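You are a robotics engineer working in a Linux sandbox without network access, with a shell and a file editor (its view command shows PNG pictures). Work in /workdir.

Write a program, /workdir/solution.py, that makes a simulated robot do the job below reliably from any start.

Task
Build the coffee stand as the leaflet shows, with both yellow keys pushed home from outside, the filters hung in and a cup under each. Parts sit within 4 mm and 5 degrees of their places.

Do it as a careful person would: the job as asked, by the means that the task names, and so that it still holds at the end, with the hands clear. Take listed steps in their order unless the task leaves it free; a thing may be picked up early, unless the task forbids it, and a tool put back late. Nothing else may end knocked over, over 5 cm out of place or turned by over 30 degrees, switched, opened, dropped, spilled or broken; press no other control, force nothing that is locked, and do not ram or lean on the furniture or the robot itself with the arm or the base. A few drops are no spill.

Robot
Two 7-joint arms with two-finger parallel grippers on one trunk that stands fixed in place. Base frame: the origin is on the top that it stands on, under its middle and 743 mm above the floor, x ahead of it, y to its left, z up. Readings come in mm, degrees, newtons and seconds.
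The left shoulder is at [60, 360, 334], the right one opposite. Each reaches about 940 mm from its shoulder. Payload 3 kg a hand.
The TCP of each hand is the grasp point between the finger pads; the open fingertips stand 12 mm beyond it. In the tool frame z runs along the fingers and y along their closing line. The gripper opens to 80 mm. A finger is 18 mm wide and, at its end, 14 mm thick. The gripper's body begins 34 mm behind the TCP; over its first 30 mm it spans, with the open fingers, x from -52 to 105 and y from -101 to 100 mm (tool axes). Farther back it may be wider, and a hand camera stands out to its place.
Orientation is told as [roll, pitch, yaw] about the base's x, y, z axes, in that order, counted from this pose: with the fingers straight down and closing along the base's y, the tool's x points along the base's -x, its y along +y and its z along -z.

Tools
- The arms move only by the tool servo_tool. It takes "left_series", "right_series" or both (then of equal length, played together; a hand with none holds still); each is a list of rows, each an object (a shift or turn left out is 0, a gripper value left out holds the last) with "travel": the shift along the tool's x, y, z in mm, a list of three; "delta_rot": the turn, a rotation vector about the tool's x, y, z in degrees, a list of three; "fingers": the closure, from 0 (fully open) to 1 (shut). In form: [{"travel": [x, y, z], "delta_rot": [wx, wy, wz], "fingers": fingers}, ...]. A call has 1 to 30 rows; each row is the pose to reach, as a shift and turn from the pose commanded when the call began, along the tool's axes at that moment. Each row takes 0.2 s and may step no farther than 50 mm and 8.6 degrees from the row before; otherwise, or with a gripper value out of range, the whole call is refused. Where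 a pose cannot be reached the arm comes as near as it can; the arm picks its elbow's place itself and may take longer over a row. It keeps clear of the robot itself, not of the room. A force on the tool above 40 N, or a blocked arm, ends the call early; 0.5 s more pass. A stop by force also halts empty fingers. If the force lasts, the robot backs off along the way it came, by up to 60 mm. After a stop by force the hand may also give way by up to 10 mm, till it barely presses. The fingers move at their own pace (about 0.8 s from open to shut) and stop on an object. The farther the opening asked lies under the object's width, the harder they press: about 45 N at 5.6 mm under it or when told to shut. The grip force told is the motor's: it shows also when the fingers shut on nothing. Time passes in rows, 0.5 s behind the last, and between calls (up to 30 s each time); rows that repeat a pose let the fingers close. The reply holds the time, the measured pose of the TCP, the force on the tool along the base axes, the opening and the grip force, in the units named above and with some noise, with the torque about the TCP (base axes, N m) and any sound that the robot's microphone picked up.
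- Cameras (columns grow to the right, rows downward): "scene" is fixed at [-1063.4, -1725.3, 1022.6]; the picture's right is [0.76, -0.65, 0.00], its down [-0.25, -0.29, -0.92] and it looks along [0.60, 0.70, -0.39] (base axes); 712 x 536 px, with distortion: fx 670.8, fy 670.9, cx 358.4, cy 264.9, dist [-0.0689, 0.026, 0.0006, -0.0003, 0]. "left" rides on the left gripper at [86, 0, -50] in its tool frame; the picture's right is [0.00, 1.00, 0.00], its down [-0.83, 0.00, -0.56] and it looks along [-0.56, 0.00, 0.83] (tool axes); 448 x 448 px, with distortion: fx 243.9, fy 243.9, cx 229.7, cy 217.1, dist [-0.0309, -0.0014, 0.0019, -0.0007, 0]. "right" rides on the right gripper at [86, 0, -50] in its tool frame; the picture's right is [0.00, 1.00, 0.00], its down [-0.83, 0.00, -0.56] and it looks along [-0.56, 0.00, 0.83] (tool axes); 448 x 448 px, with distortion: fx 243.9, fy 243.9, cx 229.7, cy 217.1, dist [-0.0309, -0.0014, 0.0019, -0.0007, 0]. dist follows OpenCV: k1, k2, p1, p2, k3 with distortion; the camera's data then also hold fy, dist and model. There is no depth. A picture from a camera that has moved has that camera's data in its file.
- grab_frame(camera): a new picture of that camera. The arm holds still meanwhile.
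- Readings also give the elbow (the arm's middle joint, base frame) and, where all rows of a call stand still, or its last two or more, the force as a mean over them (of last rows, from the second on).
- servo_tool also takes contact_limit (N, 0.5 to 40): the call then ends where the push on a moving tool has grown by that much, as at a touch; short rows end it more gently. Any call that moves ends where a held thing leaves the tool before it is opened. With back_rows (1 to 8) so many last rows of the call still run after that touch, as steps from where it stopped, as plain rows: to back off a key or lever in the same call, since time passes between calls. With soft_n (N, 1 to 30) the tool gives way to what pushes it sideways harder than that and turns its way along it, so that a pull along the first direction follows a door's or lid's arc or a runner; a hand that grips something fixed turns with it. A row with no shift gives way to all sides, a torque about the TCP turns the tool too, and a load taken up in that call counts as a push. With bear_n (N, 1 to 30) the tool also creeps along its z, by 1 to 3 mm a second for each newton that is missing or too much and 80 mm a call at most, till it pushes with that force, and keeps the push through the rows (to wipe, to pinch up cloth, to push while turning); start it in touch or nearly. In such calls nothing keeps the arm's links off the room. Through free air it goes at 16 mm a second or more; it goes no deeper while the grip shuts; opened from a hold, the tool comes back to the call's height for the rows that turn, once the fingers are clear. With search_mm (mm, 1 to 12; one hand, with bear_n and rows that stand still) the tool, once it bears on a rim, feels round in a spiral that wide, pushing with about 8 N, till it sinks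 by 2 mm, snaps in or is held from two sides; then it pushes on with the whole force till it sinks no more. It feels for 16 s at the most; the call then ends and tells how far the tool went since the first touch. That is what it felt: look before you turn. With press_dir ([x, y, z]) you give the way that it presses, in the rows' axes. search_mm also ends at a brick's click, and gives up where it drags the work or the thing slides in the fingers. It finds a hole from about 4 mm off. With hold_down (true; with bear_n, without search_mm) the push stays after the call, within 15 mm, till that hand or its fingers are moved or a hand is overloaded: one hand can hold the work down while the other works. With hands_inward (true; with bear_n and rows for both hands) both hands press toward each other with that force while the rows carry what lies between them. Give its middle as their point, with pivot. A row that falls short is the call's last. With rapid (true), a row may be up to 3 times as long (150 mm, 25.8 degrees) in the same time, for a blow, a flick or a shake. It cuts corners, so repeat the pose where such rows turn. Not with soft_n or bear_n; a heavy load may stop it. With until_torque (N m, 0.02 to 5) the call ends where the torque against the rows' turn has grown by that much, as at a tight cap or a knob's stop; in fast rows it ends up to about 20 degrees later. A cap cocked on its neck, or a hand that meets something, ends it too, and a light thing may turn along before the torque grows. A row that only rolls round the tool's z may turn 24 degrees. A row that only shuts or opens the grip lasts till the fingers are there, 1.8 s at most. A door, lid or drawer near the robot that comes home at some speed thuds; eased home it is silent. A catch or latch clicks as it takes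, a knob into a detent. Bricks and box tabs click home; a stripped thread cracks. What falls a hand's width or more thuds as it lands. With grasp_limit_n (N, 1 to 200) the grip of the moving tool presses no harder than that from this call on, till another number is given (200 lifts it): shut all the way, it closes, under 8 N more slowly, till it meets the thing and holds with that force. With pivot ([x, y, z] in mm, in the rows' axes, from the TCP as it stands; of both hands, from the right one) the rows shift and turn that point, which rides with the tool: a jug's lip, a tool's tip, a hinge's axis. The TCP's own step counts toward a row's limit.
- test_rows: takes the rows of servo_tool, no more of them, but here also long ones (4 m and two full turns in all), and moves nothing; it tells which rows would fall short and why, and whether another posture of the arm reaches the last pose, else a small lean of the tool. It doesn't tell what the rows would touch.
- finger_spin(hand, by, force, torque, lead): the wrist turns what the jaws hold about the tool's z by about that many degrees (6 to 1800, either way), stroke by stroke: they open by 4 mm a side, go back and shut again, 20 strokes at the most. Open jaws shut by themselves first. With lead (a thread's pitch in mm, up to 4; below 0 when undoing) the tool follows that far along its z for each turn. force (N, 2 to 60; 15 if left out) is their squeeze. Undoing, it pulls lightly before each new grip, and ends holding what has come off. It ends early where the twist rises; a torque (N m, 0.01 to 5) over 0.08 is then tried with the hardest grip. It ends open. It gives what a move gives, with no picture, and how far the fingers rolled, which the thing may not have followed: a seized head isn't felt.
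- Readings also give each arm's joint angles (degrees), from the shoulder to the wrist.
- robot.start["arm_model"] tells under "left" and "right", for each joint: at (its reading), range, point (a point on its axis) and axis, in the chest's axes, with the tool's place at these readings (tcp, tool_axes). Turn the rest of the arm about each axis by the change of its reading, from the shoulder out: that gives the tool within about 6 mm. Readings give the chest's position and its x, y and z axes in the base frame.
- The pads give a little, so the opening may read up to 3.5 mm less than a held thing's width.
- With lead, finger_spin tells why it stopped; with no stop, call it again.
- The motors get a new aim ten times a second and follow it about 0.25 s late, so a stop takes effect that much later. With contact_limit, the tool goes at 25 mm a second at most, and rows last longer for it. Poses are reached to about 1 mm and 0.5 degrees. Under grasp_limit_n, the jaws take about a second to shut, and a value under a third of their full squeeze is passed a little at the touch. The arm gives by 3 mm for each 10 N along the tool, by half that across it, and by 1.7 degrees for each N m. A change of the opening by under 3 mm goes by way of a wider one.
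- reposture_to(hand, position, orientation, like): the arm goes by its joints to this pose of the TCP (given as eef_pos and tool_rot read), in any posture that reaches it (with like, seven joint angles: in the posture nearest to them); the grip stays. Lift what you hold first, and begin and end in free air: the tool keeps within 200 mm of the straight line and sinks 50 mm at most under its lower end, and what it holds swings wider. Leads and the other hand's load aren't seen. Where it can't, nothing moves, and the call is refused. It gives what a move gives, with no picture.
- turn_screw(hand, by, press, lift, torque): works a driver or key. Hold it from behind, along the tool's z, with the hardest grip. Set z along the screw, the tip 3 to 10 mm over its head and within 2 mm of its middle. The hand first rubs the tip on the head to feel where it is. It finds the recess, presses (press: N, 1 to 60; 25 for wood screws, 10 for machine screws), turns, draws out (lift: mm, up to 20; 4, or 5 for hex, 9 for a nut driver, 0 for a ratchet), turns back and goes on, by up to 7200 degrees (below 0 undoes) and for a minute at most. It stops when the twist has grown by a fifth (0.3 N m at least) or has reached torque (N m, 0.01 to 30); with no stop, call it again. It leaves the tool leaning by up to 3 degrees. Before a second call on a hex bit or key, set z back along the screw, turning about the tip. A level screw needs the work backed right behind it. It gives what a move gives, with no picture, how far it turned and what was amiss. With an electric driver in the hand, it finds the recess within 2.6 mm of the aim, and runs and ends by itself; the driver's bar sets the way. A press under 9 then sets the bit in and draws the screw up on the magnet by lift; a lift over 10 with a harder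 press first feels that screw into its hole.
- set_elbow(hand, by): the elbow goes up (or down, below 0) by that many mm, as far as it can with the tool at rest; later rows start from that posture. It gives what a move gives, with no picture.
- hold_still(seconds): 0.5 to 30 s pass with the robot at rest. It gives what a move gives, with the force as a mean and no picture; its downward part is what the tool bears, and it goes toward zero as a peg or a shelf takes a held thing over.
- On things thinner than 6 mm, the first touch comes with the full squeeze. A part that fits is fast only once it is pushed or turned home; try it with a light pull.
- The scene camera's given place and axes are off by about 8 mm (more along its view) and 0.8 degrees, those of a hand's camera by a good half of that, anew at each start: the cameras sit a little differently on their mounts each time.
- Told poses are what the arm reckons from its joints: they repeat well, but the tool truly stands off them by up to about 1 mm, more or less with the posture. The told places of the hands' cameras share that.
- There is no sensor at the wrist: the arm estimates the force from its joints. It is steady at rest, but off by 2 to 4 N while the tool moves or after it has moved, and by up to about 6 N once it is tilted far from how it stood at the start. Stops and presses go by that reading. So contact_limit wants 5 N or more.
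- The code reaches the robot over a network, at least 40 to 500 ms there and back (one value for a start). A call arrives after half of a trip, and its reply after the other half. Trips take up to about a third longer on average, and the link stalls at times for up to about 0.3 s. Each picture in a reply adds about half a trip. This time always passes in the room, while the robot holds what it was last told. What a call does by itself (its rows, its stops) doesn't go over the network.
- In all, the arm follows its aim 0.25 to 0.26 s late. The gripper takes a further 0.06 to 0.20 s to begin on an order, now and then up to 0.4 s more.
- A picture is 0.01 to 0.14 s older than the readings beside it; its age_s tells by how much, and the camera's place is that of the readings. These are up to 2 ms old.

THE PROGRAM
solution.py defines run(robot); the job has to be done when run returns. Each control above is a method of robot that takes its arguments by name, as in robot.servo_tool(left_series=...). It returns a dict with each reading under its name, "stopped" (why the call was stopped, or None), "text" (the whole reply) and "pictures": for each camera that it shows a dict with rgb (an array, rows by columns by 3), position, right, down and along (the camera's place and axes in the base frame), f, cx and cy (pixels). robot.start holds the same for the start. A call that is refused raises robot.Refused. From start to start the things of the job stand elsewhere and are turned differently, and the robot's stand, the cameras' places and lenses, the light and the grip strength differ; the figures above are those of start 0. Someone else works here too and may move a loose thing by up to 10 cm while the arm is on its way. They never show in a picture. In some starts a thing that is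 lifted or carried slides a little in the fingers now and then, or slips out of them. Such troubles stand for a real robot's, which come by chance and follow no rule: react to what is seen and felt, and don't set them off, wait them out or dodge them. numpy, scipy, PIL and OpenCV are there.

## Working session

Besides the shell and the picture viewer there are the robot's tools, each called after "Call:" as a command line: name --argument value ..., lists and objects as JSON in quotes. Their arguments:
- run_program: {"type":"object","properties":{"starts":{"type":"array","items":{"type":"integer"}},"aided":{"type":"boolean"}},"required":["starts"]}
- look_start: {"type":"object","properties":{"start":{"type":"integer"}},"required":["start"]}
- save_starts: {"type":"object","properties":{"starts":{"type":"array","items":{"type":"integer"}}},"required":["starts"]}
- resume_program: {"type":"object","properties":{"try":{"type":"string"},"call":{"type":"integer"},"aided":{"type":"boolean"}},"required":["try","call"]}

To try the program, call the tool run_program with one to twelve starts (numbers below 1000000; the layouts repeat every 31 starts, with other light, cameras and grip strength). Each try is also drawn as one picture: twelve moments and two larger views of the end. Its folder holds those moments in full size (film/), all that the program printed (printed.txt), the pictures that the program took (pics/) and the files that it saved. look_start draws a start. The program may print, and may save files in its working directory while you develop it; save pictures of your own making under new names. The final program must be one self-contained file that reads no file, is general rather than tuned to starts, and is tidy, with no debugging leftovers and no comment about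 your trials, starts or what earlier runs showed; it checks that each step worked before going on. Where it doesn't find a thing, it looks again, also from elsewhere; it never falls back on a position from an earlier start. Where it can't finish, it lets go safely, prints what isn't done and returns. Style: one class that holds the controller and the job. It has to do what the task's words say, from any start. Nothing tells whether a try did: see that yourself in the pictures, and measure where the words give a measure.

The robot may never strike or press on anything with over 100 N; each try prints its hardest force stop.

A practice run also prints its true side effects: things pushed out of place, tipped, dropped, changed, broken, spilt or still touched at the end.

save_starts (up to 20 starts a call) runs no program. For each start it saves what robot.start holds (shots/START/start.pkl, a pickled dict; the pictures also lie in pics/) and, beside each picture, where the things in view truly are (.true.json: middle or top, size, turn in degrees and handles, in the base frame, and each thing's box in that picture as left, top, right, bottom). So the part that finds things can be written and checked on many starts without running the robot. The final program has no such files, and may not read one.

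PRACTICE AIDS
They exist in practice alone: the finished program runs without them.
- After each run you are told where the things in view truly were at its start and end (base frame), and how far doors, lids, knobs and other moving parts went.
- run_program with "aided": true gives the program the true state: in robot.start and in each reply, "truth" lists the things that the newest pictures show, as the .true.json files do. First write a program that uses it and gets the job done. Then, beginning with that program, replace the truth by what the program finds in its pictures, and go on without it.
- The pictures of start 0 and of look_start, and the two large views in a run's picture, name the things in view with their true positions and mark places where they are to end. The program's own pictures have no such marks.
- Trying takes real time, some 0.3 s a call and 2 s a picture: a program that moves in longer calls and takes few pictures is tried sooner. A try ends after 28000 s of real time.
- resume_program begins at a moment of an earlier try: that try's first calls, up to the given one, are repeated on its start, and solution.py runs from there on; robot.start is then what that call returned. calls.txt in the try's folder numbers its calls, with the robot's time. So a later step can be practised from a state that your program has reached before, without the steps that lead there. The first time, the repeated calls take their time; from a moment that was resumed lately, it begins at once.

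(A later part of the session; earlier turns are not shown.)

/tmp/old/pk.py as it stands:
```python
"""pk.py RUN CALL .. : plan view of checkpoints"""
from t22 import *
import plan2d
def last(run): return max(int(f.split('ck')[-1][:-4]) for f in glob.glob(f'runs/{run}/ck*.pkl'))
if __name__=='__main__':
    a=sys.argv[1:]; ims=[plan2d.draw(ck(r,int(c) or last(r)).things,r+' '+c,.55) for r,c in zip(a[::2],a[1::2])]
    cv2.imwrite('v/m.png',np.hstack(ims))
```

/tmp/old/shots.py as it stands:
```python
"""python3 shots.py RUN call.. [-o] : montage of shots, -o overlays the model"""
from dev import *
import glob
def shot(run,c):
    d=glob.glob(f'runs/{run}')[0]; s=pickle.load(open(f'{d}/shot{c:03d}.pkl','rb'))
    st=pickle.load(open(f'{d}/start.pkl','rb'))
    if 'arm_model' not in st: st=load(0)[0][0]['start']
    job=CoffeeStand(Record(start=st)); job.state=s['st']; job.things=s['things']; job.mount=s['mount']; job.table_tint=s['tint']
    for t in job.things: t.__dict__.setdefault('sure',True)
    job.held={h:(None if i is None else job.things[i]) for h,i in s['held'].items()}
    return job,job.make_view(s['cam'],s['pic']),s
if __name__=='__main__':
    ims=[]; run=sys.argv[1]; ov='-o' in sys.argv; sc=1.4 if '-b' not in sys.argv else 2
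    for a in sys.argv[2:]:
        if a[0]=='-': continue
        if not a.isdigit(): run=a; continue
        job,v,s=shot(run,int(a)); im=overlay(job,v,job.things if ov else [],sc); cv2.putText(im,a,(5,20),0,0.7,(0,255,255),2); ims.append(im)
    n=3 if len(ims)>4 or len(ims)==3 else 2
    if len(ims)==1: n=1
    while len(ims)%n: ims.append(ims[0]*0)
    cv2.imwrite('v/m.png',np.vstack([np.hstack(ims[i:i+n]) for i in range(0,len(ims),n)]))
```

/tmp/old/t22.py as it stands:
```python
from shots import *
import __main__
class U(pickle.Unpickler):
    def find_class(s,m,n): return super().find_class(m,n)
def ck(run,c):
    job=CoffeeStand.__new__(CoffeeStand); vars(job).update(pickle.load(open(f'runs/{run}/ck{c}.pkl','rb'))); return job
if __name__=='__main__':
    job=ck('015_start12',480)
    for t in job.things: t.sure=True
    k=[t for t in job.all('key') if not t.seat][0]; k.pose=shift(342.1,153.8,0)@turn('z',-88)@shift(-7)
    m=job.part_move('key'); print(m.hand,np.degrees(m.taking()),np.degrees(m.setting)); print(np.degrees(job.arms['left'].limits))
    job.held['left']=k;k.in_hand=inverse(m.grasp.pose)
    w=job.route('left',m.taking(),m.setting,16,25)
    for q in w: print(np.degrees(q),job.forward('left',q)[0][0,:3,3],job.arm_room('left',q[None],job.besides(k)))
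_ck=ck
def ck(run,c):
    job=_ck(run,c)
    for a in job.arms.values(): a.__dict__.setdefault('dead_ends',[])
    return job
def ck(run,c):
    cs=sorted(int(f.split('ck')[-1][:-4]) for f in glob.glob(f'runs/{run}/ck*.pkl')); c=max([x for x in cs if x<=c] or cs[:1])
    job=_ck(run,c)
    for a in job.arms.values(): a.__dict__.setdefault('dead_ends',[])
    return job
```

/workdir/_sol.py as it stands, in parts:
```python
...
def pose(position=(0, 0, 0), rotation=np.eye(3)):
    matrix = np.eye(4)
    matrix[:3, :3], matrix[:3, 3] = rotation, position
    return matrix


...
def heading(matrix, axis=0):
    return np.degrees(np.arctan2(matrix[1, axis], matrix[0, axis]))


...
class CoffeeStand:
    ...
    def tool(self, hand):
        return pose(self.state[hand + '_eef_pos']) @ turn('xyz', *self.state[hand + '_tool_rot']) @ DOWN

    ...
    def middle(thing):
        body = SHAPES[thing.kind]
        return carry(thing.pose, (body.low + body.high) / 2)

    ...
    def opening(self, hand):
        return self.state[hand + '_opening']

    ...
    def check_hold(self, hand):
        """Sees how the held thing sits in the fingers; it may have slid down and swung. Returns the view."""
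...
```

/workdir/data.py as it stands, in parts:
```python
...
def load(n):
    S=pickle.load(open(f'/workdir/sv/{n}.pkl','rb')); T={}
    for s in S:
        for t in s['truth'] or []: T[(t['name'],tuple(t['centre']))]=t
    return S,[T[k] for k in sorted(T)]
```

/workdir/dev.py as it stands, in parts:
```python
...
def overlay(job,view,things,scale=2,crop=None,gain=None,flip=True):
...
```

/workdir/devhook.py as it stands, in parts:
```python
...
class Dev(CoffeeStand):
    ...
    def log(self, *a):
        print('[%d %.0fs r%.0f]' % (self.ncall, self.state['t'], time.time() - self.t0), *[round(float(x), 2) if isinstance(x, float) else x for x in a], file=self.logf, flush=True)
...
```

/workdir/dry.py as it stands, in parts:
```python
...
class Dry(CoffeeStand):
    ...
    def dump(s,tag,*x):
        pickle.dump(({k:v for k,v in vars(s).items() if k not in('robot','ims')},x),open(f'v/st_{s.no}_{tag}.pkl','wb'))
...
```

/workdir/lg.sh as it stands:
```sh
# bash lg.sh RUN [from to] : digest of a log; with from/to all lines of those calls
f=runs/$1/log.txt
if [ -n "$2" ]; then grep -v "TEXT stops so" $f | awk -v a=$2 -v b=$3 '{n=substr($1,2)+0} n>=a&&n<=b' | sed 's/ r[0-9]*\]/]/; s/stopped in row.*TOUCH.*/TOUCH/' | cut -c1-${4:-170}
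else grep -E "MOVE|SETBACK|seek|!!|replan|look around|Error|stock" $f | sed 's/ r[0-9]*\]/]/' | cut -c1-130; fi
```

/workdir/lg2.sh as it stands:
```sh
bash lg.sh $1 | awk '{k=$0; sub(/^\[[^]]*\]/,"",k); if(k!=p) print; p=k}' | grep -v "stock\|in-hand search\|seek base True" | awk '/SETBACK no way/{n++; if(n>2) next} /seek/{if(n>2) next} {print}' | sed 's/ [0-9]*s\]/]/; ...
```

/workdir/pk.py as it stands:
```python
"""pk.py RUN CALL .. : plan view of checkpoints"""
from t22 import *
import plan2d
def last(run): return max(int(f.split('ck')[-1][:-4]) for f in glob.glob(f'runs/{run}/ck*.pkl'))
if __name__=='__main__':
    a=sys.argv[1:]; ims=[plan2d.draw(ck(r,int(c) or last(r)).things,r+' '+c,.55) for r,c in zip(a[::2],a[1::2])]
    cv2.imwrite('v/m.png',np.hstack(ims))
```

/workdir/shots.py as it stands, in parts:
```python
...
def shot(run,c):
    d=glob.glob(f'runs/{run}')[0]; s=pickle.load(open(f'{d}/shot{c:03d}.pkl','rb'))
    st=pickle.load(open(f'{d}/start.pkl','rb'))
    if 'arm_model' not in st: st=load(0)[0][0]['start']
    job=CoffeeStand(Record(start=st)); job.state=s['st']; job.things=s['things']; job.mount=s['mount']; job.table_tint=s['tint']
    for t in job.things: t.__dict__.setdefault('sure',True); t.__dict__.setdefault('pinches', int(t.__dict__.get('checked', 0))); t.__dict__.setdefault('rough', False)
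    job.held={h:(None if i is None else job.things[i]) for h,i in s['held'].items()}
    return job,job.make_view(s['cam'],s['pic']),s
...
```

View /workdir/v/m.png

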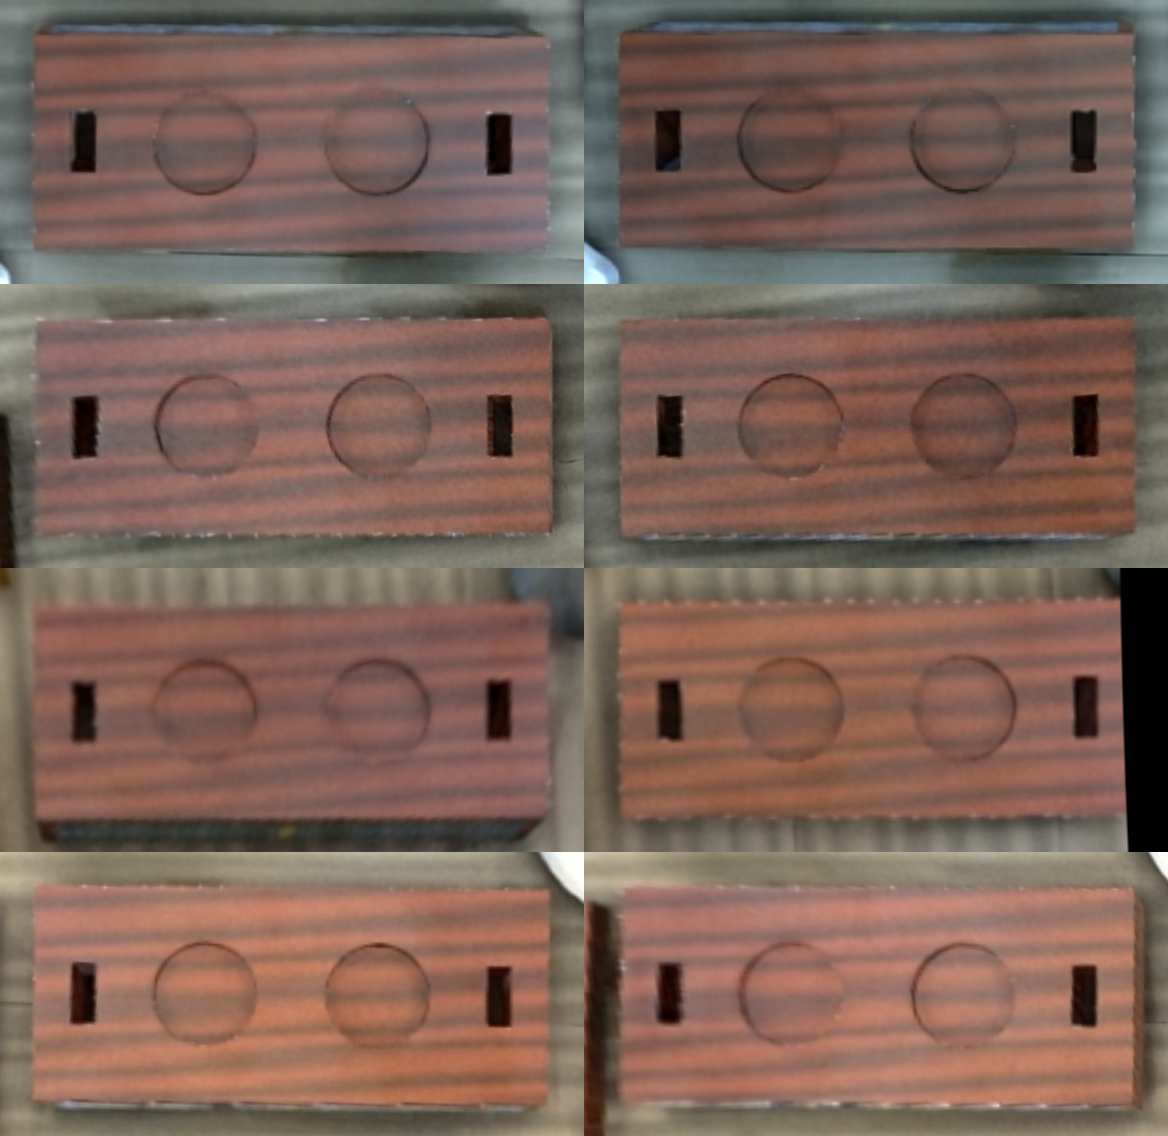

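```bash
cd /workdir && for r in runs/021_* runs/022_*; do echo -n "$(basename $r): $(grep -c 'filter has slid' $r/log.txt)/$(grep -c 'MOVE filter' $r/log.txt)  "; done; echo; bash lg2.sh 022_start67 | tail -42
```

```text
021_start36: 0/5  021_start45: 0/4  021_start46: 0/5  021_start47: 1/9  021_start49: 0/2  021_start50: 1/8  021_start53: 1/7  021_start55: 0/4  021_start57: 0/5  021_start58: 0/7  021_start60: 1/8  021_start61: 0/3  022_start62: 2/11  022_start63: 0/4  022_start64: 2/6  022_start65: 0/7  022_start66: 3/10  022_start67: 12/18  022_start68: 0/5  022_start69: 0/5  022_start70: 0/7  022_start72: 4/16  022_start73: 0/8  022_start80: 0/8  
[496] seek filter True [511.4 364.3 18.7] [-0.3 -0.9 0.3] 0.75 False
[496] MOVE filter left to 1 False [317.7 41.9 214. ] cost 4.7 w 13.5
[520] MOVE filter left to -1 True [317.9 -62.1 214. ] cost 0.6 w 13.5
[537] SETBACK holding the filter has slid in the fingers
[557] seek filter True [431.3 340. 18. ] [-0.3 -0.9 0.3] 0.74 False
[557] MOVE filter left to 1 False [317.7 41.9 214. ] cost 4.7 w 13.5
[584] MOVE filter left to -1 True [317.9 -62.1 214. ] cost 0.6 w 13.5
[601] SETBACK holding the filter has slid in the fingers
[621] seek filter True [451.4 279.2 18.2] [-0.3 -0.9 0.3] 0.74 False
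[621] MOVE filter left to 1 False [317.7 41.9 214. ] cost 4.7 w 13.5
[639] SETBACK holding the filter has slid in the fingers
[643] SETBACK holding the filter has slid in the fingers
[661] seek filter True [410.2 438.3 18.5] [-0.3 -0.9 0.3] 0.81 False
[661] MOVE filter left to 1 False [317.7 41.9 214. ] cost 4.7 w 13.5
[677] SETBACK holding the filter has slid in the fingers
[697] seek filter True [443.4 340.4 18. ] [-0.3 -0.9 0.3] 0.73 False
[697] MOVE filter left to 1 False [317.7 41.9 214. ] cost 4.7 w 13.5
[714] SETBACK holding the filter has slid in the fingers
[735] seek filter True [482.3 353.4 18.4] [-0.3 -0.9 0.3] 0.74 False
[735] MOVE filter left to 1 False [317.7 41.9 214. ] cost 4.7 w 13.5
[760] MOVE filter left to -1 True [317.9 -62.1 214. ] cost 0.6 w 13.5
[781] SETBACK holding the filter has slid in the fingers
[799] seek filter True [453.4 364.3 18.2] [-0.3 -0.9 0.3] 0.73 False
[799] MOVE filter left to 1 False [317.7 41.9 214. ] cost 4.7 w 13.5
[824] MOVE filter left to -1 True [317.9 -62.1 214. ] cost 0.6 w 13.5
[841] SETBACK holding the filter has slid in the fingers
[859] seek filter True [359. 362.5 17.9] [-0.3 -0.9 0.3] 0.7 False
[859] MOVE filter left to -1 False [317.9 -62.1 214. ] cost 6.6 w 13.5
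[889] MOVE filter right to -1 True [317.9 -62.1 214. ] cost 1.7 w 13.5
[916] MOVE rack right to rest [ 292.7 -638.6 0. ] cost 17.7 w 38
[940] seek rack True [ 293. -637.1 50. ] [-0. -0. 1.] 0.96 False
[940] MOVE filter right to 1 False [317.7 41.9 214. ] cost 5.7 w 13.5
[962] SETBACK holding the filter has slid in the fingers
[967] SETBACK holding the filter has slid in the fingers
[972] SETBACK holding the filter has slid in the fingers
[977] SETBACK a thing could not be set down where it should be
[985] seek filter True [ 544.3 -680.7 57.7] [ 0.9 -0.3 0.3] 0.7 False
[985] MOVE filter right to 1 True [317.7 41.9 214. ] cost 3.5 w 13.5
[1011] MOVE rack right to None True [ 368.8 -461.7 -0. ] cost 1.4 w 38
[1037] seek rack True [ 368.4 -460.6 50. ] [0. 0. 1.] 0.95 False
[1037] MOVE key right pinch cost 4.4 w 34
[1047] MOVE key left pinch cost 4.4 w 34
```

```bash
cd /workdir && bash lg.sh 022_start67 455 545 150 | grep -v "repos" | head -90
```

```text
[455 770s]   servo r  [395.7  40.  223.3] F [-1.9 -4.2 -0.1] op 29.5 
[456 771s]   servo r  [405.6  18.  231.6] F [-2.  -0.7 -1.3] op 29.5 
[457 772s]   servo r  [429.6 -38.1 251.7] F [-2.5 -1.3 -0.4] op 29.5 
[458 772s]   look r
[458 772s] stand [('ba', 0.42, 16), ('bo', 0.83, 154)] [0.7 0.2] 0.1
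[458 772s] confirm filter 0.59 333 [1.  1.6]
[458 772s] sits filter True 1.0 1.6
[458 772s]     truth [([349.0, 43.0, 179.0], 4.0, 0), ([523.0, -542.0, 17.0], -107.0, 72)] [([318.0, -11.0, 15.0], -90.0)] mine [([521.7, -542.5, 17.4
[458 772s] set filter True [0.3 0. ]
[458 772s]     truth [([349.0, 43.0, 179.0], 4.0, 0), ([523.0, -542.0, 17.0], -107.0, 72)] [([318.0, -11.0, 15.0], -90.0)] mine [([521.7, -542.5, 17.4
[458 772s] CHECKPOINT 458
[458 772s] MOVE filter left to -1 True [317.9 -62.1 214. ] cost 0.6 w 13.5
[461 780s]   servo l  [ 95.4 763.1 459.1] F [ 0.  -0.3  0.1] op 30.0 
[465 787s]   look l
[466 788s]   servo l  [394.4   9.  320.4] F [-0.2  0.6  1.5] op 30.0 
[467 788s]   look l
[468 789s]   servo l  [393.1  54.2 315.7] F [-0.3 -0.5  0.2] op 30.0 
[468 789s] confirm filter 0.82 545 [0.7 3.5]
[469 791s]   servo l  [393.5  51.2 265.2] F [-1.8 -1.5  1.2] op 30.0 
[470 793s]   servo l contac=7 [393.7  46.8 225.4] F [1.1 0.6 1.7] op 30.0 
[471 794s]   servo l  [393.8  46.8 225.5] F [ 1.2 -0.7  2.1] op 12.5 
[472 796s]   servo l contac=25 [393.8  46.5 235.4] F [ 0.4 -2.4 -0.2] op 12.5 
[473 798s]   servo l  [392.9  47.1 333.6] F [ 0.8 -2.4 -0.5] op 12.5 
[478 805s]   look l
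[478 805s] confirm filter 0.46 452 [0.6 5.8]
[478 805s] !! in-hand search 0.68 [44.4 44.1]
[478 805s] SETBACK holding the filter has slid in the fingers
[481 814s]   look l
[481 814s] confirm filter 0.59 317 [0.3 0.1]
[482 816s]   servo l  [508.9 397.  168.1] F [0.3 2.  0. ] op 12.5 
[483 819s]   servo l contac=6 [508.9 397.4 105.5] F [0.1 0.7 1.7] op 12.2 TOUCH
[483 819s] down short 27.21
[484 820s]   servo l contac=9 [508.5 397.1 105.2] F [-0.2  2.4  1.1] op 12.5 TOUCH
[484 820s] down short 26.9
[485 822s]   servo l  [508.6 397.2 105. ] F [-1.2  1.4  0.8] op 30.5 
[486 823s]   servo l  [503.7 417.5 119.4] F [1.6 1.5 0.2] op 30.5 
[487 824s]   servo l  [492.6 469.  155.8] F [0.7 1.2 0.8] op 30.5 
[488 824s]   look l
[488 824s] confirm filter 0.19 284 [13.6 11.2]
[488 824s] set filter False [39.5 34.3]
[488 824s]     truth [([512.0, 365.0, 17.0], -33.0, 72), ([523.0, -542.0, 17.0], -107.0, 72)] [([318.0, -11.0, 15.0], -90.0)] mine [([521.7, -542.5, 1
[488 824s] CHECKPOINT 488
[489 826s]   servo l  [492.6 469.3 156. ] F [0.4 0.8 0.8] op 79.7 
[491 828s]   look l
[493 830s]   look l
[496 834s]   look l
[496 834s] confirm filter 0.2 500 [18.  29.7]
[496 834s] seek filter True [511.4 364.3  18.7] [-0.3 -0.9  0.3] 0.75 False
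[496 834s]     truth [([512.0, 365.0, 17.0], -33.0, 72), ([523.0, -542.0, 17.0], -107.0, 72)] [([318.0, -11.0, 15.0], -90.0)] mine [([521.7, -542.5, 1
[496 834s] MOVE filter left to 1 False [317.7  41.9 214. ] cost 4.7 w 13.5
[497 852s]   servo l  [429.3 313.6 206.3] F [ 2.9 -5.4  2.2] op 30.0 
[499 853s]   look l
[500 854s]   servo l  [581.4 328.1 109.2] F [ 1.5 -2.2 -1.1] op 30.0 
[501 854s]   look l
[502 856s]   servo l  [605.2 366.7 104.2] F [ 1.6 -3.3  0. ] op 30.0 
[502 856s] confirm filter 0.71 767 [1.6 1. ]
[503 857s]   servo l  [588.1 369.3  57.7] F [ 2.3 -1.5  0.7] op 30.0 
[504 860s]   servo l contac=7 [574.4 373.6  20.5] F [ 1.7 -2.7 -0.4] op 30.0 
[505 861s]   servo l  [574.4 373.6  20.5] F [ 2.3 -2.3 -0.2] op 12.5 
[506 862s]   servo l contac=25 [574.4 373.1  30.8] F [ 0.8 -2.1  0.1] op 12.5 
[507 864s]   servo l  [574.  373.8 128. ] F [ 3.2 -2.4  0. ] op 12.5 
[511 869s]   look l
[511 869s] confirm filter 0.57 475 [2.3 0.5]
[511 869s] stand [('ba', 0.0, 0), ('bo', 0.06, 1)] [-0. -0.] 0.0
[512 870s]   servo l  [392.9  37.1 348.7] F [ 1.8 -8.1  1.1] op 12.5 
[513 871s]   servo l  [393.2  37.2 319. ] F [ 3.1 -6.1  2. ] op 12.5 
[514 871s]   look l
[514 871s] confirm filter 0.58 477 [0.  0.1]
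[514 871s] stand [('ba', 0.0, 0), ('bo', 0.17, 3)] [-0.1 -0. ] 0.0
[515 872s]   servo l  [392.4  36.2 318.4] F [ 3.6 -7.1  2.1] op 12.5 
[516 877s]   servo l contac=6 [392.7  37.3 223.8] F [ 2.3 -8.7  1.8] op 12.5 TOUCH
[516 877s] sink short [0 0] 0.04
[517 878s]   servo l  [392.6  37.3 223.6] F [ 1.3 -9.3  0.7] op 29.5 
[518 880s]   servo l  [392.1  15.  234.6] F [ 1.9 -5.9  1.9] op 29.5 
[519 881s]   servo l  [392.5 -43.8 262.6] F [ 1.7 -5.3 -0.1] op 29.5 
[520 881s]   look l
[520 881s] stand [('ba', 0.42, 13), ('bo', 0.92, 177)] [-0.1  0.7] 0.2
[520 881s] confirm filter 0.59 335 [1.2 1. ]
[520 881s] sits filter True 1.8 1.0
[520 881s]     truth [([349.0, 42.0, 179.0], 0.0, 0), ([523.0, -542.0, 17.0], -107.0, 72)] [([318.0, -11.0, 15.0], -90.0)] mine [([521.7, -542.5, 17.4
[520 881s] set filter True [0. 0.]
[520 881s]     truth [([349.0, 42.0, 179.0], 0.0, 0), ([523.0, -542.0, 17.0], -107.0, 72)] [([318.0, -11.0, 15.0], -90.0)] mine [([521.7, -542.5, 17.4
[520 881s] CHECKPOINT 520
[520 881s] MOVE filter left to -1 True [317.9 -62.1 214. ] cost 0.6 w 13.5
[524 887s]   look l
[525 888s]   servo l  [393.4   9.1 320.2] F [0.2 0.  0.2] op 29.5 
[526 888s]   look l
[527 890s]   servo l  [394.1  53.4 314.3] F [-1.6 -0.6  1.8] op 29.5 
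[527 890s] confirm filter 0.8 549 [0.3 0.7]
[528 891s]   servo l  [394.1  48.3 265.1] F [-0.7 -2.1  0.7] op 29.5 
```

```bash
cd /workdir && for a in "473 478" "532 537" "596 601" "634 639" "672 677" "709 714"; do bash lg.sh 022_start67 $a 150 | cut -c1-130 | grep -v truth; echo; done; python3 shots.py 022_start67 467 478 511 537 639 677 -o
```

```text
[473 798s]   servo l  [392.9  47.1 333.6] F [ 0.8 -2.4 -0.5] op 12.5 
[474 799s]   repos l dq=0 [392.9  47.4 404. ] F [-0.6 -0.6 -1.5] op 12.5 
[475 801s]   repos l dq=1 [347.9   3.5 385.8] F [ 1.4 -0.3  0.9] op 12.2 
[476 803s]   repos l dq=0 [297.3 -32.6 368.6] F [ 0.1 -0.2 -0.2] op 12.2 
[477 805s]   repos l dq=2 [242.1 -61.8 350.9] F [ 1.7 -1.2  0.3] op 12.2 
[478 805s]   look l
[478 805s] confirm filter 0.46 452 [0.6 5.8]
[478 805s] !! in-hand search 0.68 [44.4 44.1]
[478 805s] SETBACK holding the filter has slid in the fingers

[532 898s]   servo l  [392.8  43.  332.6] F [ 0.3 -2.  -0.3] op 12.2 
[533 899s]   repos l dq=0 [392.8  43.3 402.8] F [-0.1 -2.5  0.4] op 12.2 
[534 901s]   repos l dq=1 [347.6   1.  384.6] F [-2.1 -0.6  0.5] op 12.2 
[535 903s]   repos l dq=0 [296.7 -34.7 366.7] F [ 0.9 -1.1  0.3] op 12.2 
[536 905s]   repos l dq=2 [241.7 -62.5 350.3] F [ 0.6 -1.5 -0.1] op 12.2 
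[537 905s]   look l
[537 905s] confirm filter 0.41 484 [0.3 0.3]
[537 905s] !! in-hand search 0.63 [44.7 37.7]
[537 905s] SETBACK holding the filter has slid in the fingers

[596 1007s]   servo l  [391.9  45.4 333.5] F [-0.8 -0.8  0.9] op 12.5 
[597 1009s]   repos l dq=0 [392.4  46.1 403.1] F [-2.3 -0.9 -0.8] op 12.2 
[598 1011s]   repos l dq=1 [347.2   1.8 385.5] F [ 2.5 -0.1  2.5] op 12.2 
[599 1013s]   repos l dq=0 [296.5 -34.4 367.5] F [ 0.8 -2.   0.6] op 12.2 
[600 1015s]   repos l dq=2 [241.1 -62.8 350.8] F [-0.6 -2.7 -0.7] op 12.2 
[601 1015s]   look l
[601 1015s] confirm filter 0.47 451 [0.8 8.6]
[601 1015s] !! in-hand search 0.64 [48.9 44.3]
[601 1015s] SETBACK holding the filter has slid in the fingers

[634 1079s]   servo l  [513.4 286.9 129.4] F [ 1.7 -3.2 -0.3] op 12.5 
[635 1080s]   repos l dq=0 [513.5 286.8 199.1] F [ 1.2 -3.  -0.1] op 12.5 
[636 1082s]   repos l dq=0 [475.  154.1 281.5] F [ 2.3 -5.6  0.7] op 12.5 
[637 1084s]   repos l dq=2 [393.8  39.1 409.5] F [ 1.8 -6.7  1.3] op 12.5 
[638 1085s]   repos l dq=2 [393.9  39.  349. ] F [ 3.2 -5.9  3.7] op 12.5 
[639 1085s]   look l
[639 1085s] confirm filter 0.46 429 [4.7 4.2]
[639 1085s] !! in-hand search 0.61 [41.8 33.2]
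[639 1085s] SETBACK holding the filter has slid in the fingers

[672 1154s]   servo l contac=25 [471.9 420.9  31.7] F [ 0.2 -2.8 -0.1] op 12.5 
[673 1156s]   servo l  [470.7 421.9 130.2] F [ 2.  -3.1 -1.8] op 12.5 
[674 1159s]   repos l dq=3 [501.5 228.1 244.9] F [ 2.7 -5.5  0.6] op 12.5 
[675 1161s]   repos l dq=1 [393.4  39.  409.9] F [ 2.6 -6.3  1.2] op 12.5 
[676 1162s]   repos l dq=2 [393.5  39.1 349.1] F [ 2.6 -7.5  2. ] op 12.5 
[677 1162s]   look l
[677 1162s] confirm filter 0.48 452 [5.3 6.7]
[677 1162s] !! in-hand search 0.63 [32.6 20.6]
[677 1162s] SETBACK holding the filter has slid in the fingers

[709 1226s]   servo l  [494.7 377.4 128.7] F [ 0.9 -3.  -0.6] op 12.5 
[710 1228s]   repos l dq=0 [494.8 377.2 198.3] F [ 1.2 -1.4 -1.2] op 12.5 
[711 1229s]   repos l dq=2 [479.9 198.8 280. ] F [ 0.8 -5.   0. ] op 12.5 
[712 1231s]   repos l dq=1 [393.9  39.2 409. ] F [ 2.5 -4.5  2. ] op 12.5 
[713 1232s]   repos l dq=2 [393.1  39.3 349.1] F [ 0.8 -7.1  1.4] op 12.5 
[714 1232s]   look l
[714 1232s] confirm filter 0.5 488 [3.3 8.8]
[714 1232s] !! in-hand search 0.6 [37.  31.9]
[714 1232s] SETBACK holding the filter has slid in the fingers
```

View /workdir/v/m.png

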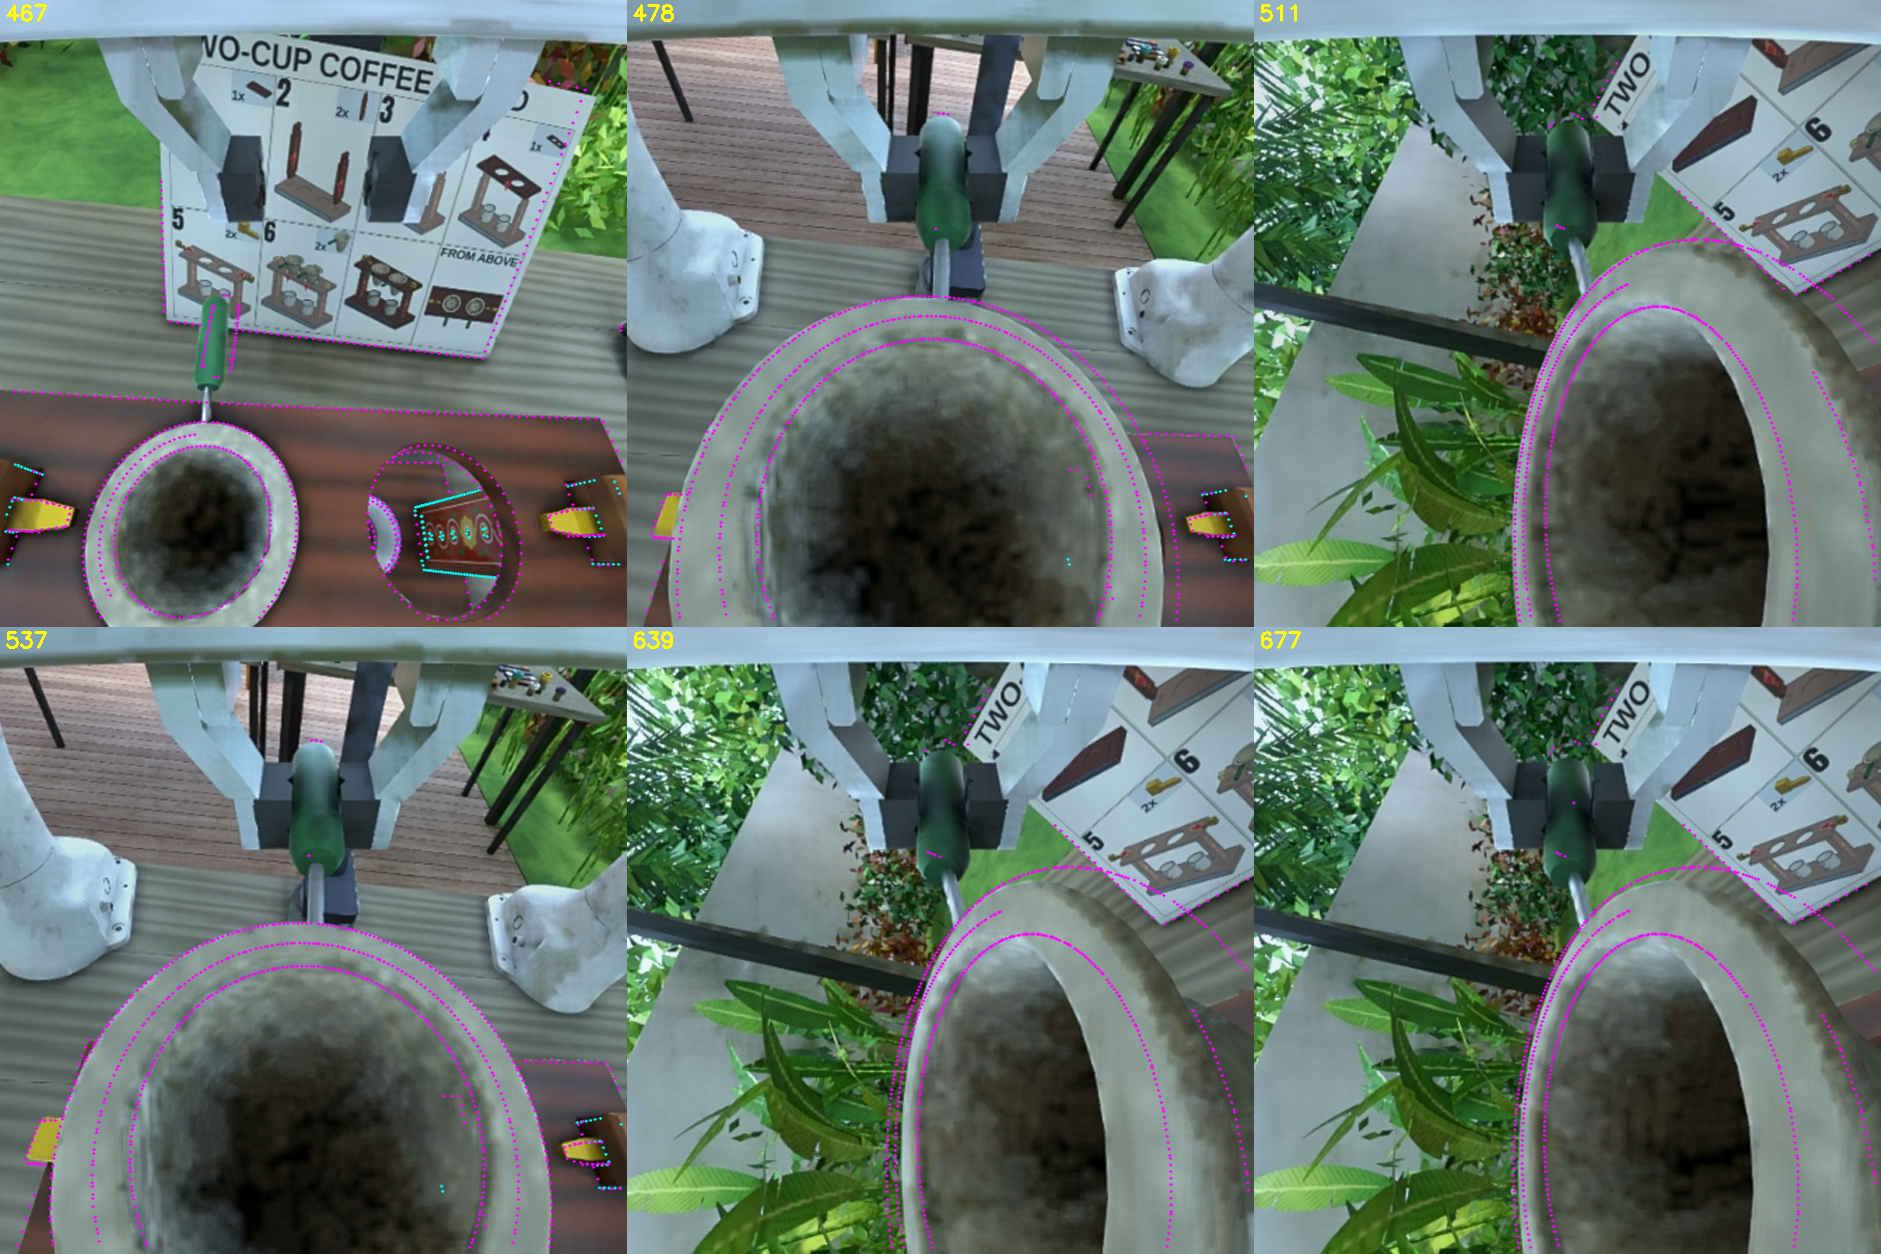

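```bash
cd /workdir && cat > t58.py <<'EOF'
from pk import *
import sys
def cases(kind,pat):
    out=[]
    for run in sorted(glob.glob('runs/'+pat)):
        run=run[5:]
        for f in sorted(glob.glob(f'runs/{run}/shot*.pkl')):
            s=pickle.load(open(f,'rb')); i=s['held'][s['cam']]
            if i is not None and s['things'][i].kind==kind: out.append((run,s['call']))
    return out
def truth_of(s,job,t):
    key=dict(filter='cloth').get(t.kind,t.kind); tr=[x for x in s['truth'] or [] if key in x['name']]
    return min(tr,key=lambda x:np.linalg.norm(x['centre']-job.middle(t)),default=None)
def err(job,t,tr):
    return np.linalg.norm(job.middle(t)-tr['centre']), np.degrees(np.arccos(t.pose[2,2]))-tr['tilt'], (heading(t.pose)-tr['yaw']+180)%360-180
if __name__=='__main__':
    if not os.path.exists('v/filtercases.pkl'): pickle.dump(cases('filter','02[012]_*'),open('v/filtercases.pkl','wb'))
    C=pickle.load(open('v/filtercases.pkl','rb')); print(len(C))
    for run,c in C[int(sys.argv[1])::int(sys.argv[2])]:
        job,v,s=shot(run,c); h=s['cam']; t=job.held[h]; tr=truth_of(s,job,t)
        if tr is None: continue
        e0=err(job,t,tr); job.look=lambda h:v; t0=time.time(); notes=[]; job.note=lambda *a: notes.append(a)
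        job.check_hold(h); e1=err(job,t,tr)
        print(run[:3],run[9:],c,'before %.0f %.0f %.0f'%e0,'after %.0f %.0f %.0f'%e1,'m %.2f'%t.match,'first %.2f'%notes[0][2],'%.0fs'%(time.time()-t0),'BAD'*int(e1[0]>6),flush=True)
EOF
export OMP_NUM_THREADS=1 OPENBLAS_NUM_THREADS=1; timeout 100 python3 t58.py 0 10000; (timeout 450 python3 t58.py 0 4 > v/a1.txt & timeout 450 python3 t58.py 1 4 > v/a2.txt; wait); cat v/a1.txt v/a2.txt | wc -l; cat v/a1.txt v/a2.txt | awk '$5>4 || $9>4' | sort | head -70
```

```text
0Traceback (most recent call last):
  File "/workdir/t58.py", line 17, in <module>
    if not os.path.exists('v/filtercases.pkl'): pickle.dump(cases('filter','02[012]_*'),open('v/filtercases.pkl','wb'))
           ^^
NameError: name 'os' is not defined. Did you forget to import 'os'?
Traceback (most recent call last):
  File "/workdir/t58.py", line 17, in <module>
    if not os.path.exists('v/filtercases.pkl'): pickle.dump(cases('filter','02[012]_*'),open('v/filtercases.pkl','wb'))
           ^^
NameError: name 'os' is not defined. Did you forget to import 'os'?
Traceback (most recent call last):
  File "/workdir/t58.py", line 17, in <module>
    if not os.path.exists('v/filtercases.pkl'): pickle.dump(cases('filter','02[012]_*'),open('v/filtercases.pkl','wb'))
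           ^^
NameError: name 'os' is not defined. Did you forget to import 'os'?
```

```bash
cd /workdir && sed -i 's/^import sys$/import sys,os/' t58.py; export OMP_NUM_THREADS=1 OPENBLAS_NUM_THREADS=1; timeout 100 python3 t58.py 0 10000; (timeout 400 python3 t58.py 0 4 > v/a1.txt & timeout 400 python3 t58.py 1 4 > v/a2.txt; wait); cat v/a1.txt v/a2.txt | wc -l; cat v/a1.txt v/a2.txt | awk '$5>4 || $9>4' | sort | head -70
```

```text
397
020 31 116 before 3 -0 1 after 1 0 -1 m 0.59 first 0.59 0s 
201
020 31 507 before 45 0 39 after 45 0 39 m 0.54 first 0.54 0s BAD
020 31 513 before 44 -0 39 after 34 -1 39 m 0.57 first 0.57 0s BAD
020 31 617 before 28 -14 -18 after 28 -14 -18 m 0.46 first 0.46 1s BAD
020 31 620 before 35 -44 6 after 35 -44 6 m 0.31 first 0.31 2s BAD
020 34 551 before 27 -4 27 after 27 -4 27 m 0.41 first 0.41 1s BAD
020 34 557 before 26 -5 26 after 26 -5 26 m 0.55 first 0.55 0s BAD
020 34 683 before 5 -5 -1 after 5 -5 -0 m 0.59 first 0.59 0s 
020 41 926 before 11 -7 0 after 11 -7 0 m 0.51 first 0.51 0s BAD
020 42 249 before 4 1 2 after 7 1 4 m 0.73 first 0.73 0s BAD
020 42 257 before 8 1 7 after 9 1 9 m 0.80 first 0.80 0s BAD
020 45 1466 before 2 -2 -1 after 6 1 1 m 0.74 first 0.74 0s BAD
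021 36 573 before 4 -1 -2 after 16 5 7 m 0.64 first 0.46 2s BAD
021 36 576 before 17 -5 7 after 16 -4 7 m 0.61 first 0.61 0s BAD
021 45 626 before 2 -1 -1 after 7 3 -3 m 0.70 first 0.70 0s BAD
021 45 629 before 7 -4 -3 after 7 -4 -3 m 0.64 first 0.64 0s BAD
021 47 438 before 2 -3 0 after 13 11 -19 m 0.62 first 0.38 1s BAD
021 47 442 before 13 -17 -3 after 13 -17 -3 m 0.30 first 0.30 1s BAD
021 49 141 before 5 -4 0 after 2 0 -0 m 0.62 first 0.62 0s 
021 50 495 before 40 10 38 after 44 2 40 m 0.85 first 0.43 1s BAD
021 50 505 before 44 -13 -26 after 44 -13 -26 m 0.43 first 0.43 1s BAD
021 53 180 before 7 3 0 after 2 -0 1 m 0.65 first 0.50 1s 
021 53 835 before 26 2 -9 after 3 1 2 m 0.92 first 0.83 1s 
021 58 481 before 5 -0 -5 after 1 0 1 m 0.78 first 0.78 0s 
021 60 552 before 2 -2 1 after 26 35 12 m 0.60 first 0.46 1s BAD
021 60 576 before 24 -3 29 after 24 -3 29 m 0.38 first 0.38 1s BAD
022 62 485 before 4 0 1 after 5 1 1 m 0.77 first 0.77 0s 
022 62 488 before 5 0 1 after 4 0 1 m 0.79 first 0.79 0s 
022 62 642 before 2 0 0 after 7 2 -2 m 0.60 first 0.60 0s BAD
022 62 645 before 8 -1 -3 after 7 -1 -3 m 0.61 first 0.61 0s BAD
022 63 520 before 5 -1 2 after 6 1 -9 m 0.63 first 0.45 2s 
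022 63 523 before 6 0 -9 after 6 0 -9 m 0.66 first 0.66 0s BAD
022 64 448 before 3 -2 -2 after 13 12 -13 m 0.60 first 0.47 1s BAD
022 64 492 before 3 -1 0 after 19 17 -45 m 0.63 first 0.40 1s BAD
022 64 499 before 15 -13 6 after 15 -13 6 m 0.51 first 0.51 0s BAD
022 65 671 before 1 0 -0 after 9 5 2 m 0.57 first 0.57 0s BAD
022 66 533 before 3 1 -0 after 5 1 -3 m 0.68 first 0.68 0s 
022 66 714 before 1 -1 0 after 37 38 -1 m 0.69 first 0.37 1s BAD
022 66 721 before 37 -10 -27 after 37 -10 -27 m 0.36 first 0.36 1s BAD
022 66 791 before 1 -1 0 after 35 37 -3 m 0.77 first 0.39 1s BAD
022 66 804 before 17 -20 -5 after 17 -20 -5 m 0.43 first 0.43 1s BAD
022 66 810 before 13 2 -17 after 13 2 -17 m 0.40 first 0.40 1s BAD
022 67 449 before 5 -1 -2 after 3 -0 -4 m 0.58 first 0.58 0s 
022 67 639 before 1 -7 1 after 23 4 33 m 0.61 first 0.46 2s BAD
022 67 643 before 21 -17 19 after 10 0 10 m 0.67 first 0.47 1s BAD
022 67 681 before 20 -10 6 after 20 -10 6 m 0.35 first 0.35 1s BAD
022 67 714 before 3 -4 0 after 17 7 31 m 0.60 first 0.50 2s BAD
022 67 961 before 1 -4 0 after 32 16 30 m 0.73 first 0.40 2s BAD
022 69 488 before 3 0 -1 after 7 5 1 m 0.66 first 0.66 0s BAD
022 70 139 before 1 1 0 after 6 -0 5 m 0.89 first 0.89 1s 
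022 70 450 before 5 -1 -2 after 3 -0 -4 m 0.57 first 0.57 0s 
022 70 481 before 7 -2 1 after 13 5 3 m 0.66 first 0.66 0s BAD
022 72 651 before 1 -1 -1 after 43 39 -5 m 0.64 first 0.44 1s BAD
022 72 658 before 42 -12 27 after 42 -12 27 m 0.51 first 0.51 0s BAD
022 72 718 before 1 -1 1 after 44 40 -5 m 0.65 first 0.43 1s BAD
022 72 777 before 1 -1 0 after 38 42 -4 m 0.65 first 0.45 1s BAD
022 72 844 before 2 0 0 after 39 43 -8 m 0.67 first 0.39 1s BAD
022 73 189 before 7 -0 2 after 7 -0 2 m 0.50 first 0.50 0s BAD
022 73 644 before 12 -5 7 after 12 -5 7 m 0.45 first 0.45 1s BAD
022 73 682 before 6 -4 1 after 7 -3 2 m 0.64 first 0.64 0s BAD
022 73 771 before 5 -2 -3 after 5 -2 -3 m 0.46 first 0.46 1s 
022 80 132 before 1 -1 -1 after 5 -1 -1 m 0.62 first 0.62 0s 
022 80 610 before 5 -3 -3 after 3 -1 -3 m 0.65 first 0.65 0s 
```

```bash
cd /workdir && cat > t59.py <<'EOF'
from t58 import *
ims=[]
for a in sys.argv[1:]:
    r,n,c=a.split(','); job,v,s=shot(f'{r}_start{n}',int(c)); h=s['cam']; t=job.held[h]; job.look=lambda h:v
    i0=overlay(job,v,[t],1.0); job.check_hold(h); i1=overlay(job,v,[t],1.0); cv2.putText(i0,a,(5,20),0,0.7,(0,255,255),2); ims.append(np.vstack([i0,i1]))
cv2.imwrite('v/m.png',np.hstack(ims))
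EOF
python3 t59.py 022,66,714 022,67,961 022,64,492 020,31,507
```

```text
(no output)
```

View /workdir/v/m.png

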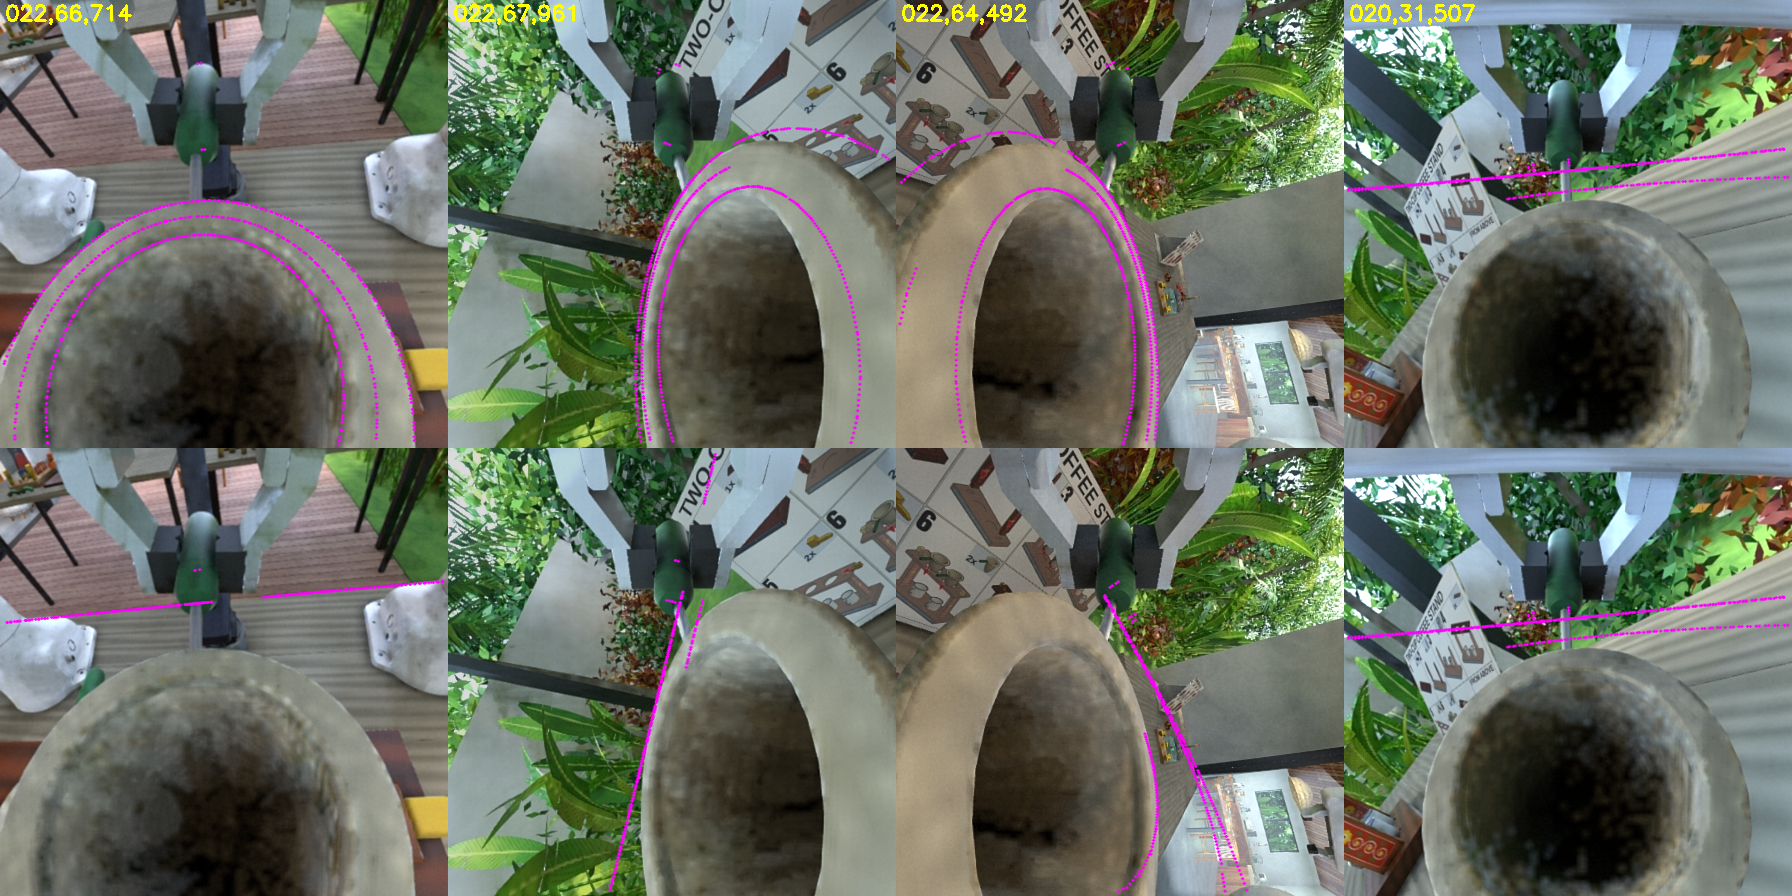

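```bash
cd /workdir && cat > t60.py <<'EOF'
from t58 import *
import re
kind=sys.argv[1]
C=cases(kind,'0[12][0-9]_*') if len(sys.argv)>2 else pickle.load(open(f'v/{kind}cases.pkl','rb'))
F=[]
for run,c in C:
    L=[l for l in open(f'runs/{run}/log.txt') if l.startswith('[') and int(l[1:].split()[0])<c and (' look ' in l or 'contac=25' in l)]
    if L and 'contac=25' in L[-1]:
        try: job,v,s=shot(run,c)
        except Exception as e: continue
        h=s['cam']; t=job.held[h]; tr=truth_of(s,job,t)
        if tr is None or 'tilt' not in tr: continue
        e=err(job,t,tr); F.append((run,c,e))
        if e[0]>5 or abs(e[1])>6: print(run,c,np.round(e),'dz %.0f'%(tr['centre'][2]-job.middle(t)[2]),'toolz %.2f'%job.tool(h)[2,2],'op',job.opening(h))
pickle.dump(F,open(f'v/{kind}first.pkl','wb')); print(len(F),np.percentile([f[2][0] for f in F],[50,80,90,95]))
EOF
timeout 570 python3 t60.py filter all
```

```text
017_start51 198 [ 5. -2. -1.] dz -2 toolz -0.81 op 12.6
017_start54 618 [ 8. -4.  0.] dz -1 toolz -0.51 op 13.0
017_start59 725 [ 6. -1. -1.] dz 1 toolz -0.20 op 12.8
020_start31 590 [ 5. -3.  1.] dz 3 toolz -0.91 op 12.7
020_start31 617 [ 28. -14. -18.] dz -7 toolz -0.43 op 12.7
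020_start46 118 [ 8.  1. -4.] dz -3 toolz -0.84 op 12.6
020_start47 116 [ 5. -0.  0.] dz -3 toolz -0.94 op 12.6
021_start46 137 [ 6. -1. -1.] dz -3 toolz -0.84 op 13.2
021_start46 503 [ 4. -7. -0.] dz 1 toolz -0.44 op 12.6
021_start53 173 [8. 4. 1.] dz -6 toolz -0.93 op 12.3
021_start53 835 [26.  2. -9.] dz -19 toolz -0.74 op 3.9
021_start58 98 [ 6. -0. -5.] dz 6 toolz -0.74 op 3.9
022_start64 588 [ 5. -2. -0.] dz 0 toolz -0.51 op 12.5
022_start67 639 [ 1. -7.  1.] dz -1 toolz -0.44 op 12.5
022_start70 450 [ 5. -1. -2.] dz 0 toolz -0.40 op 12.2
022_start73 189 [ 7. -0.  2.] dz -6 toolz -0.94 op 14.5
022_start73 644 [12. -5.  7.] dz -3 toolz -0.43 op 12.8
251 [2.28 3.3  4.29 5.07]
```

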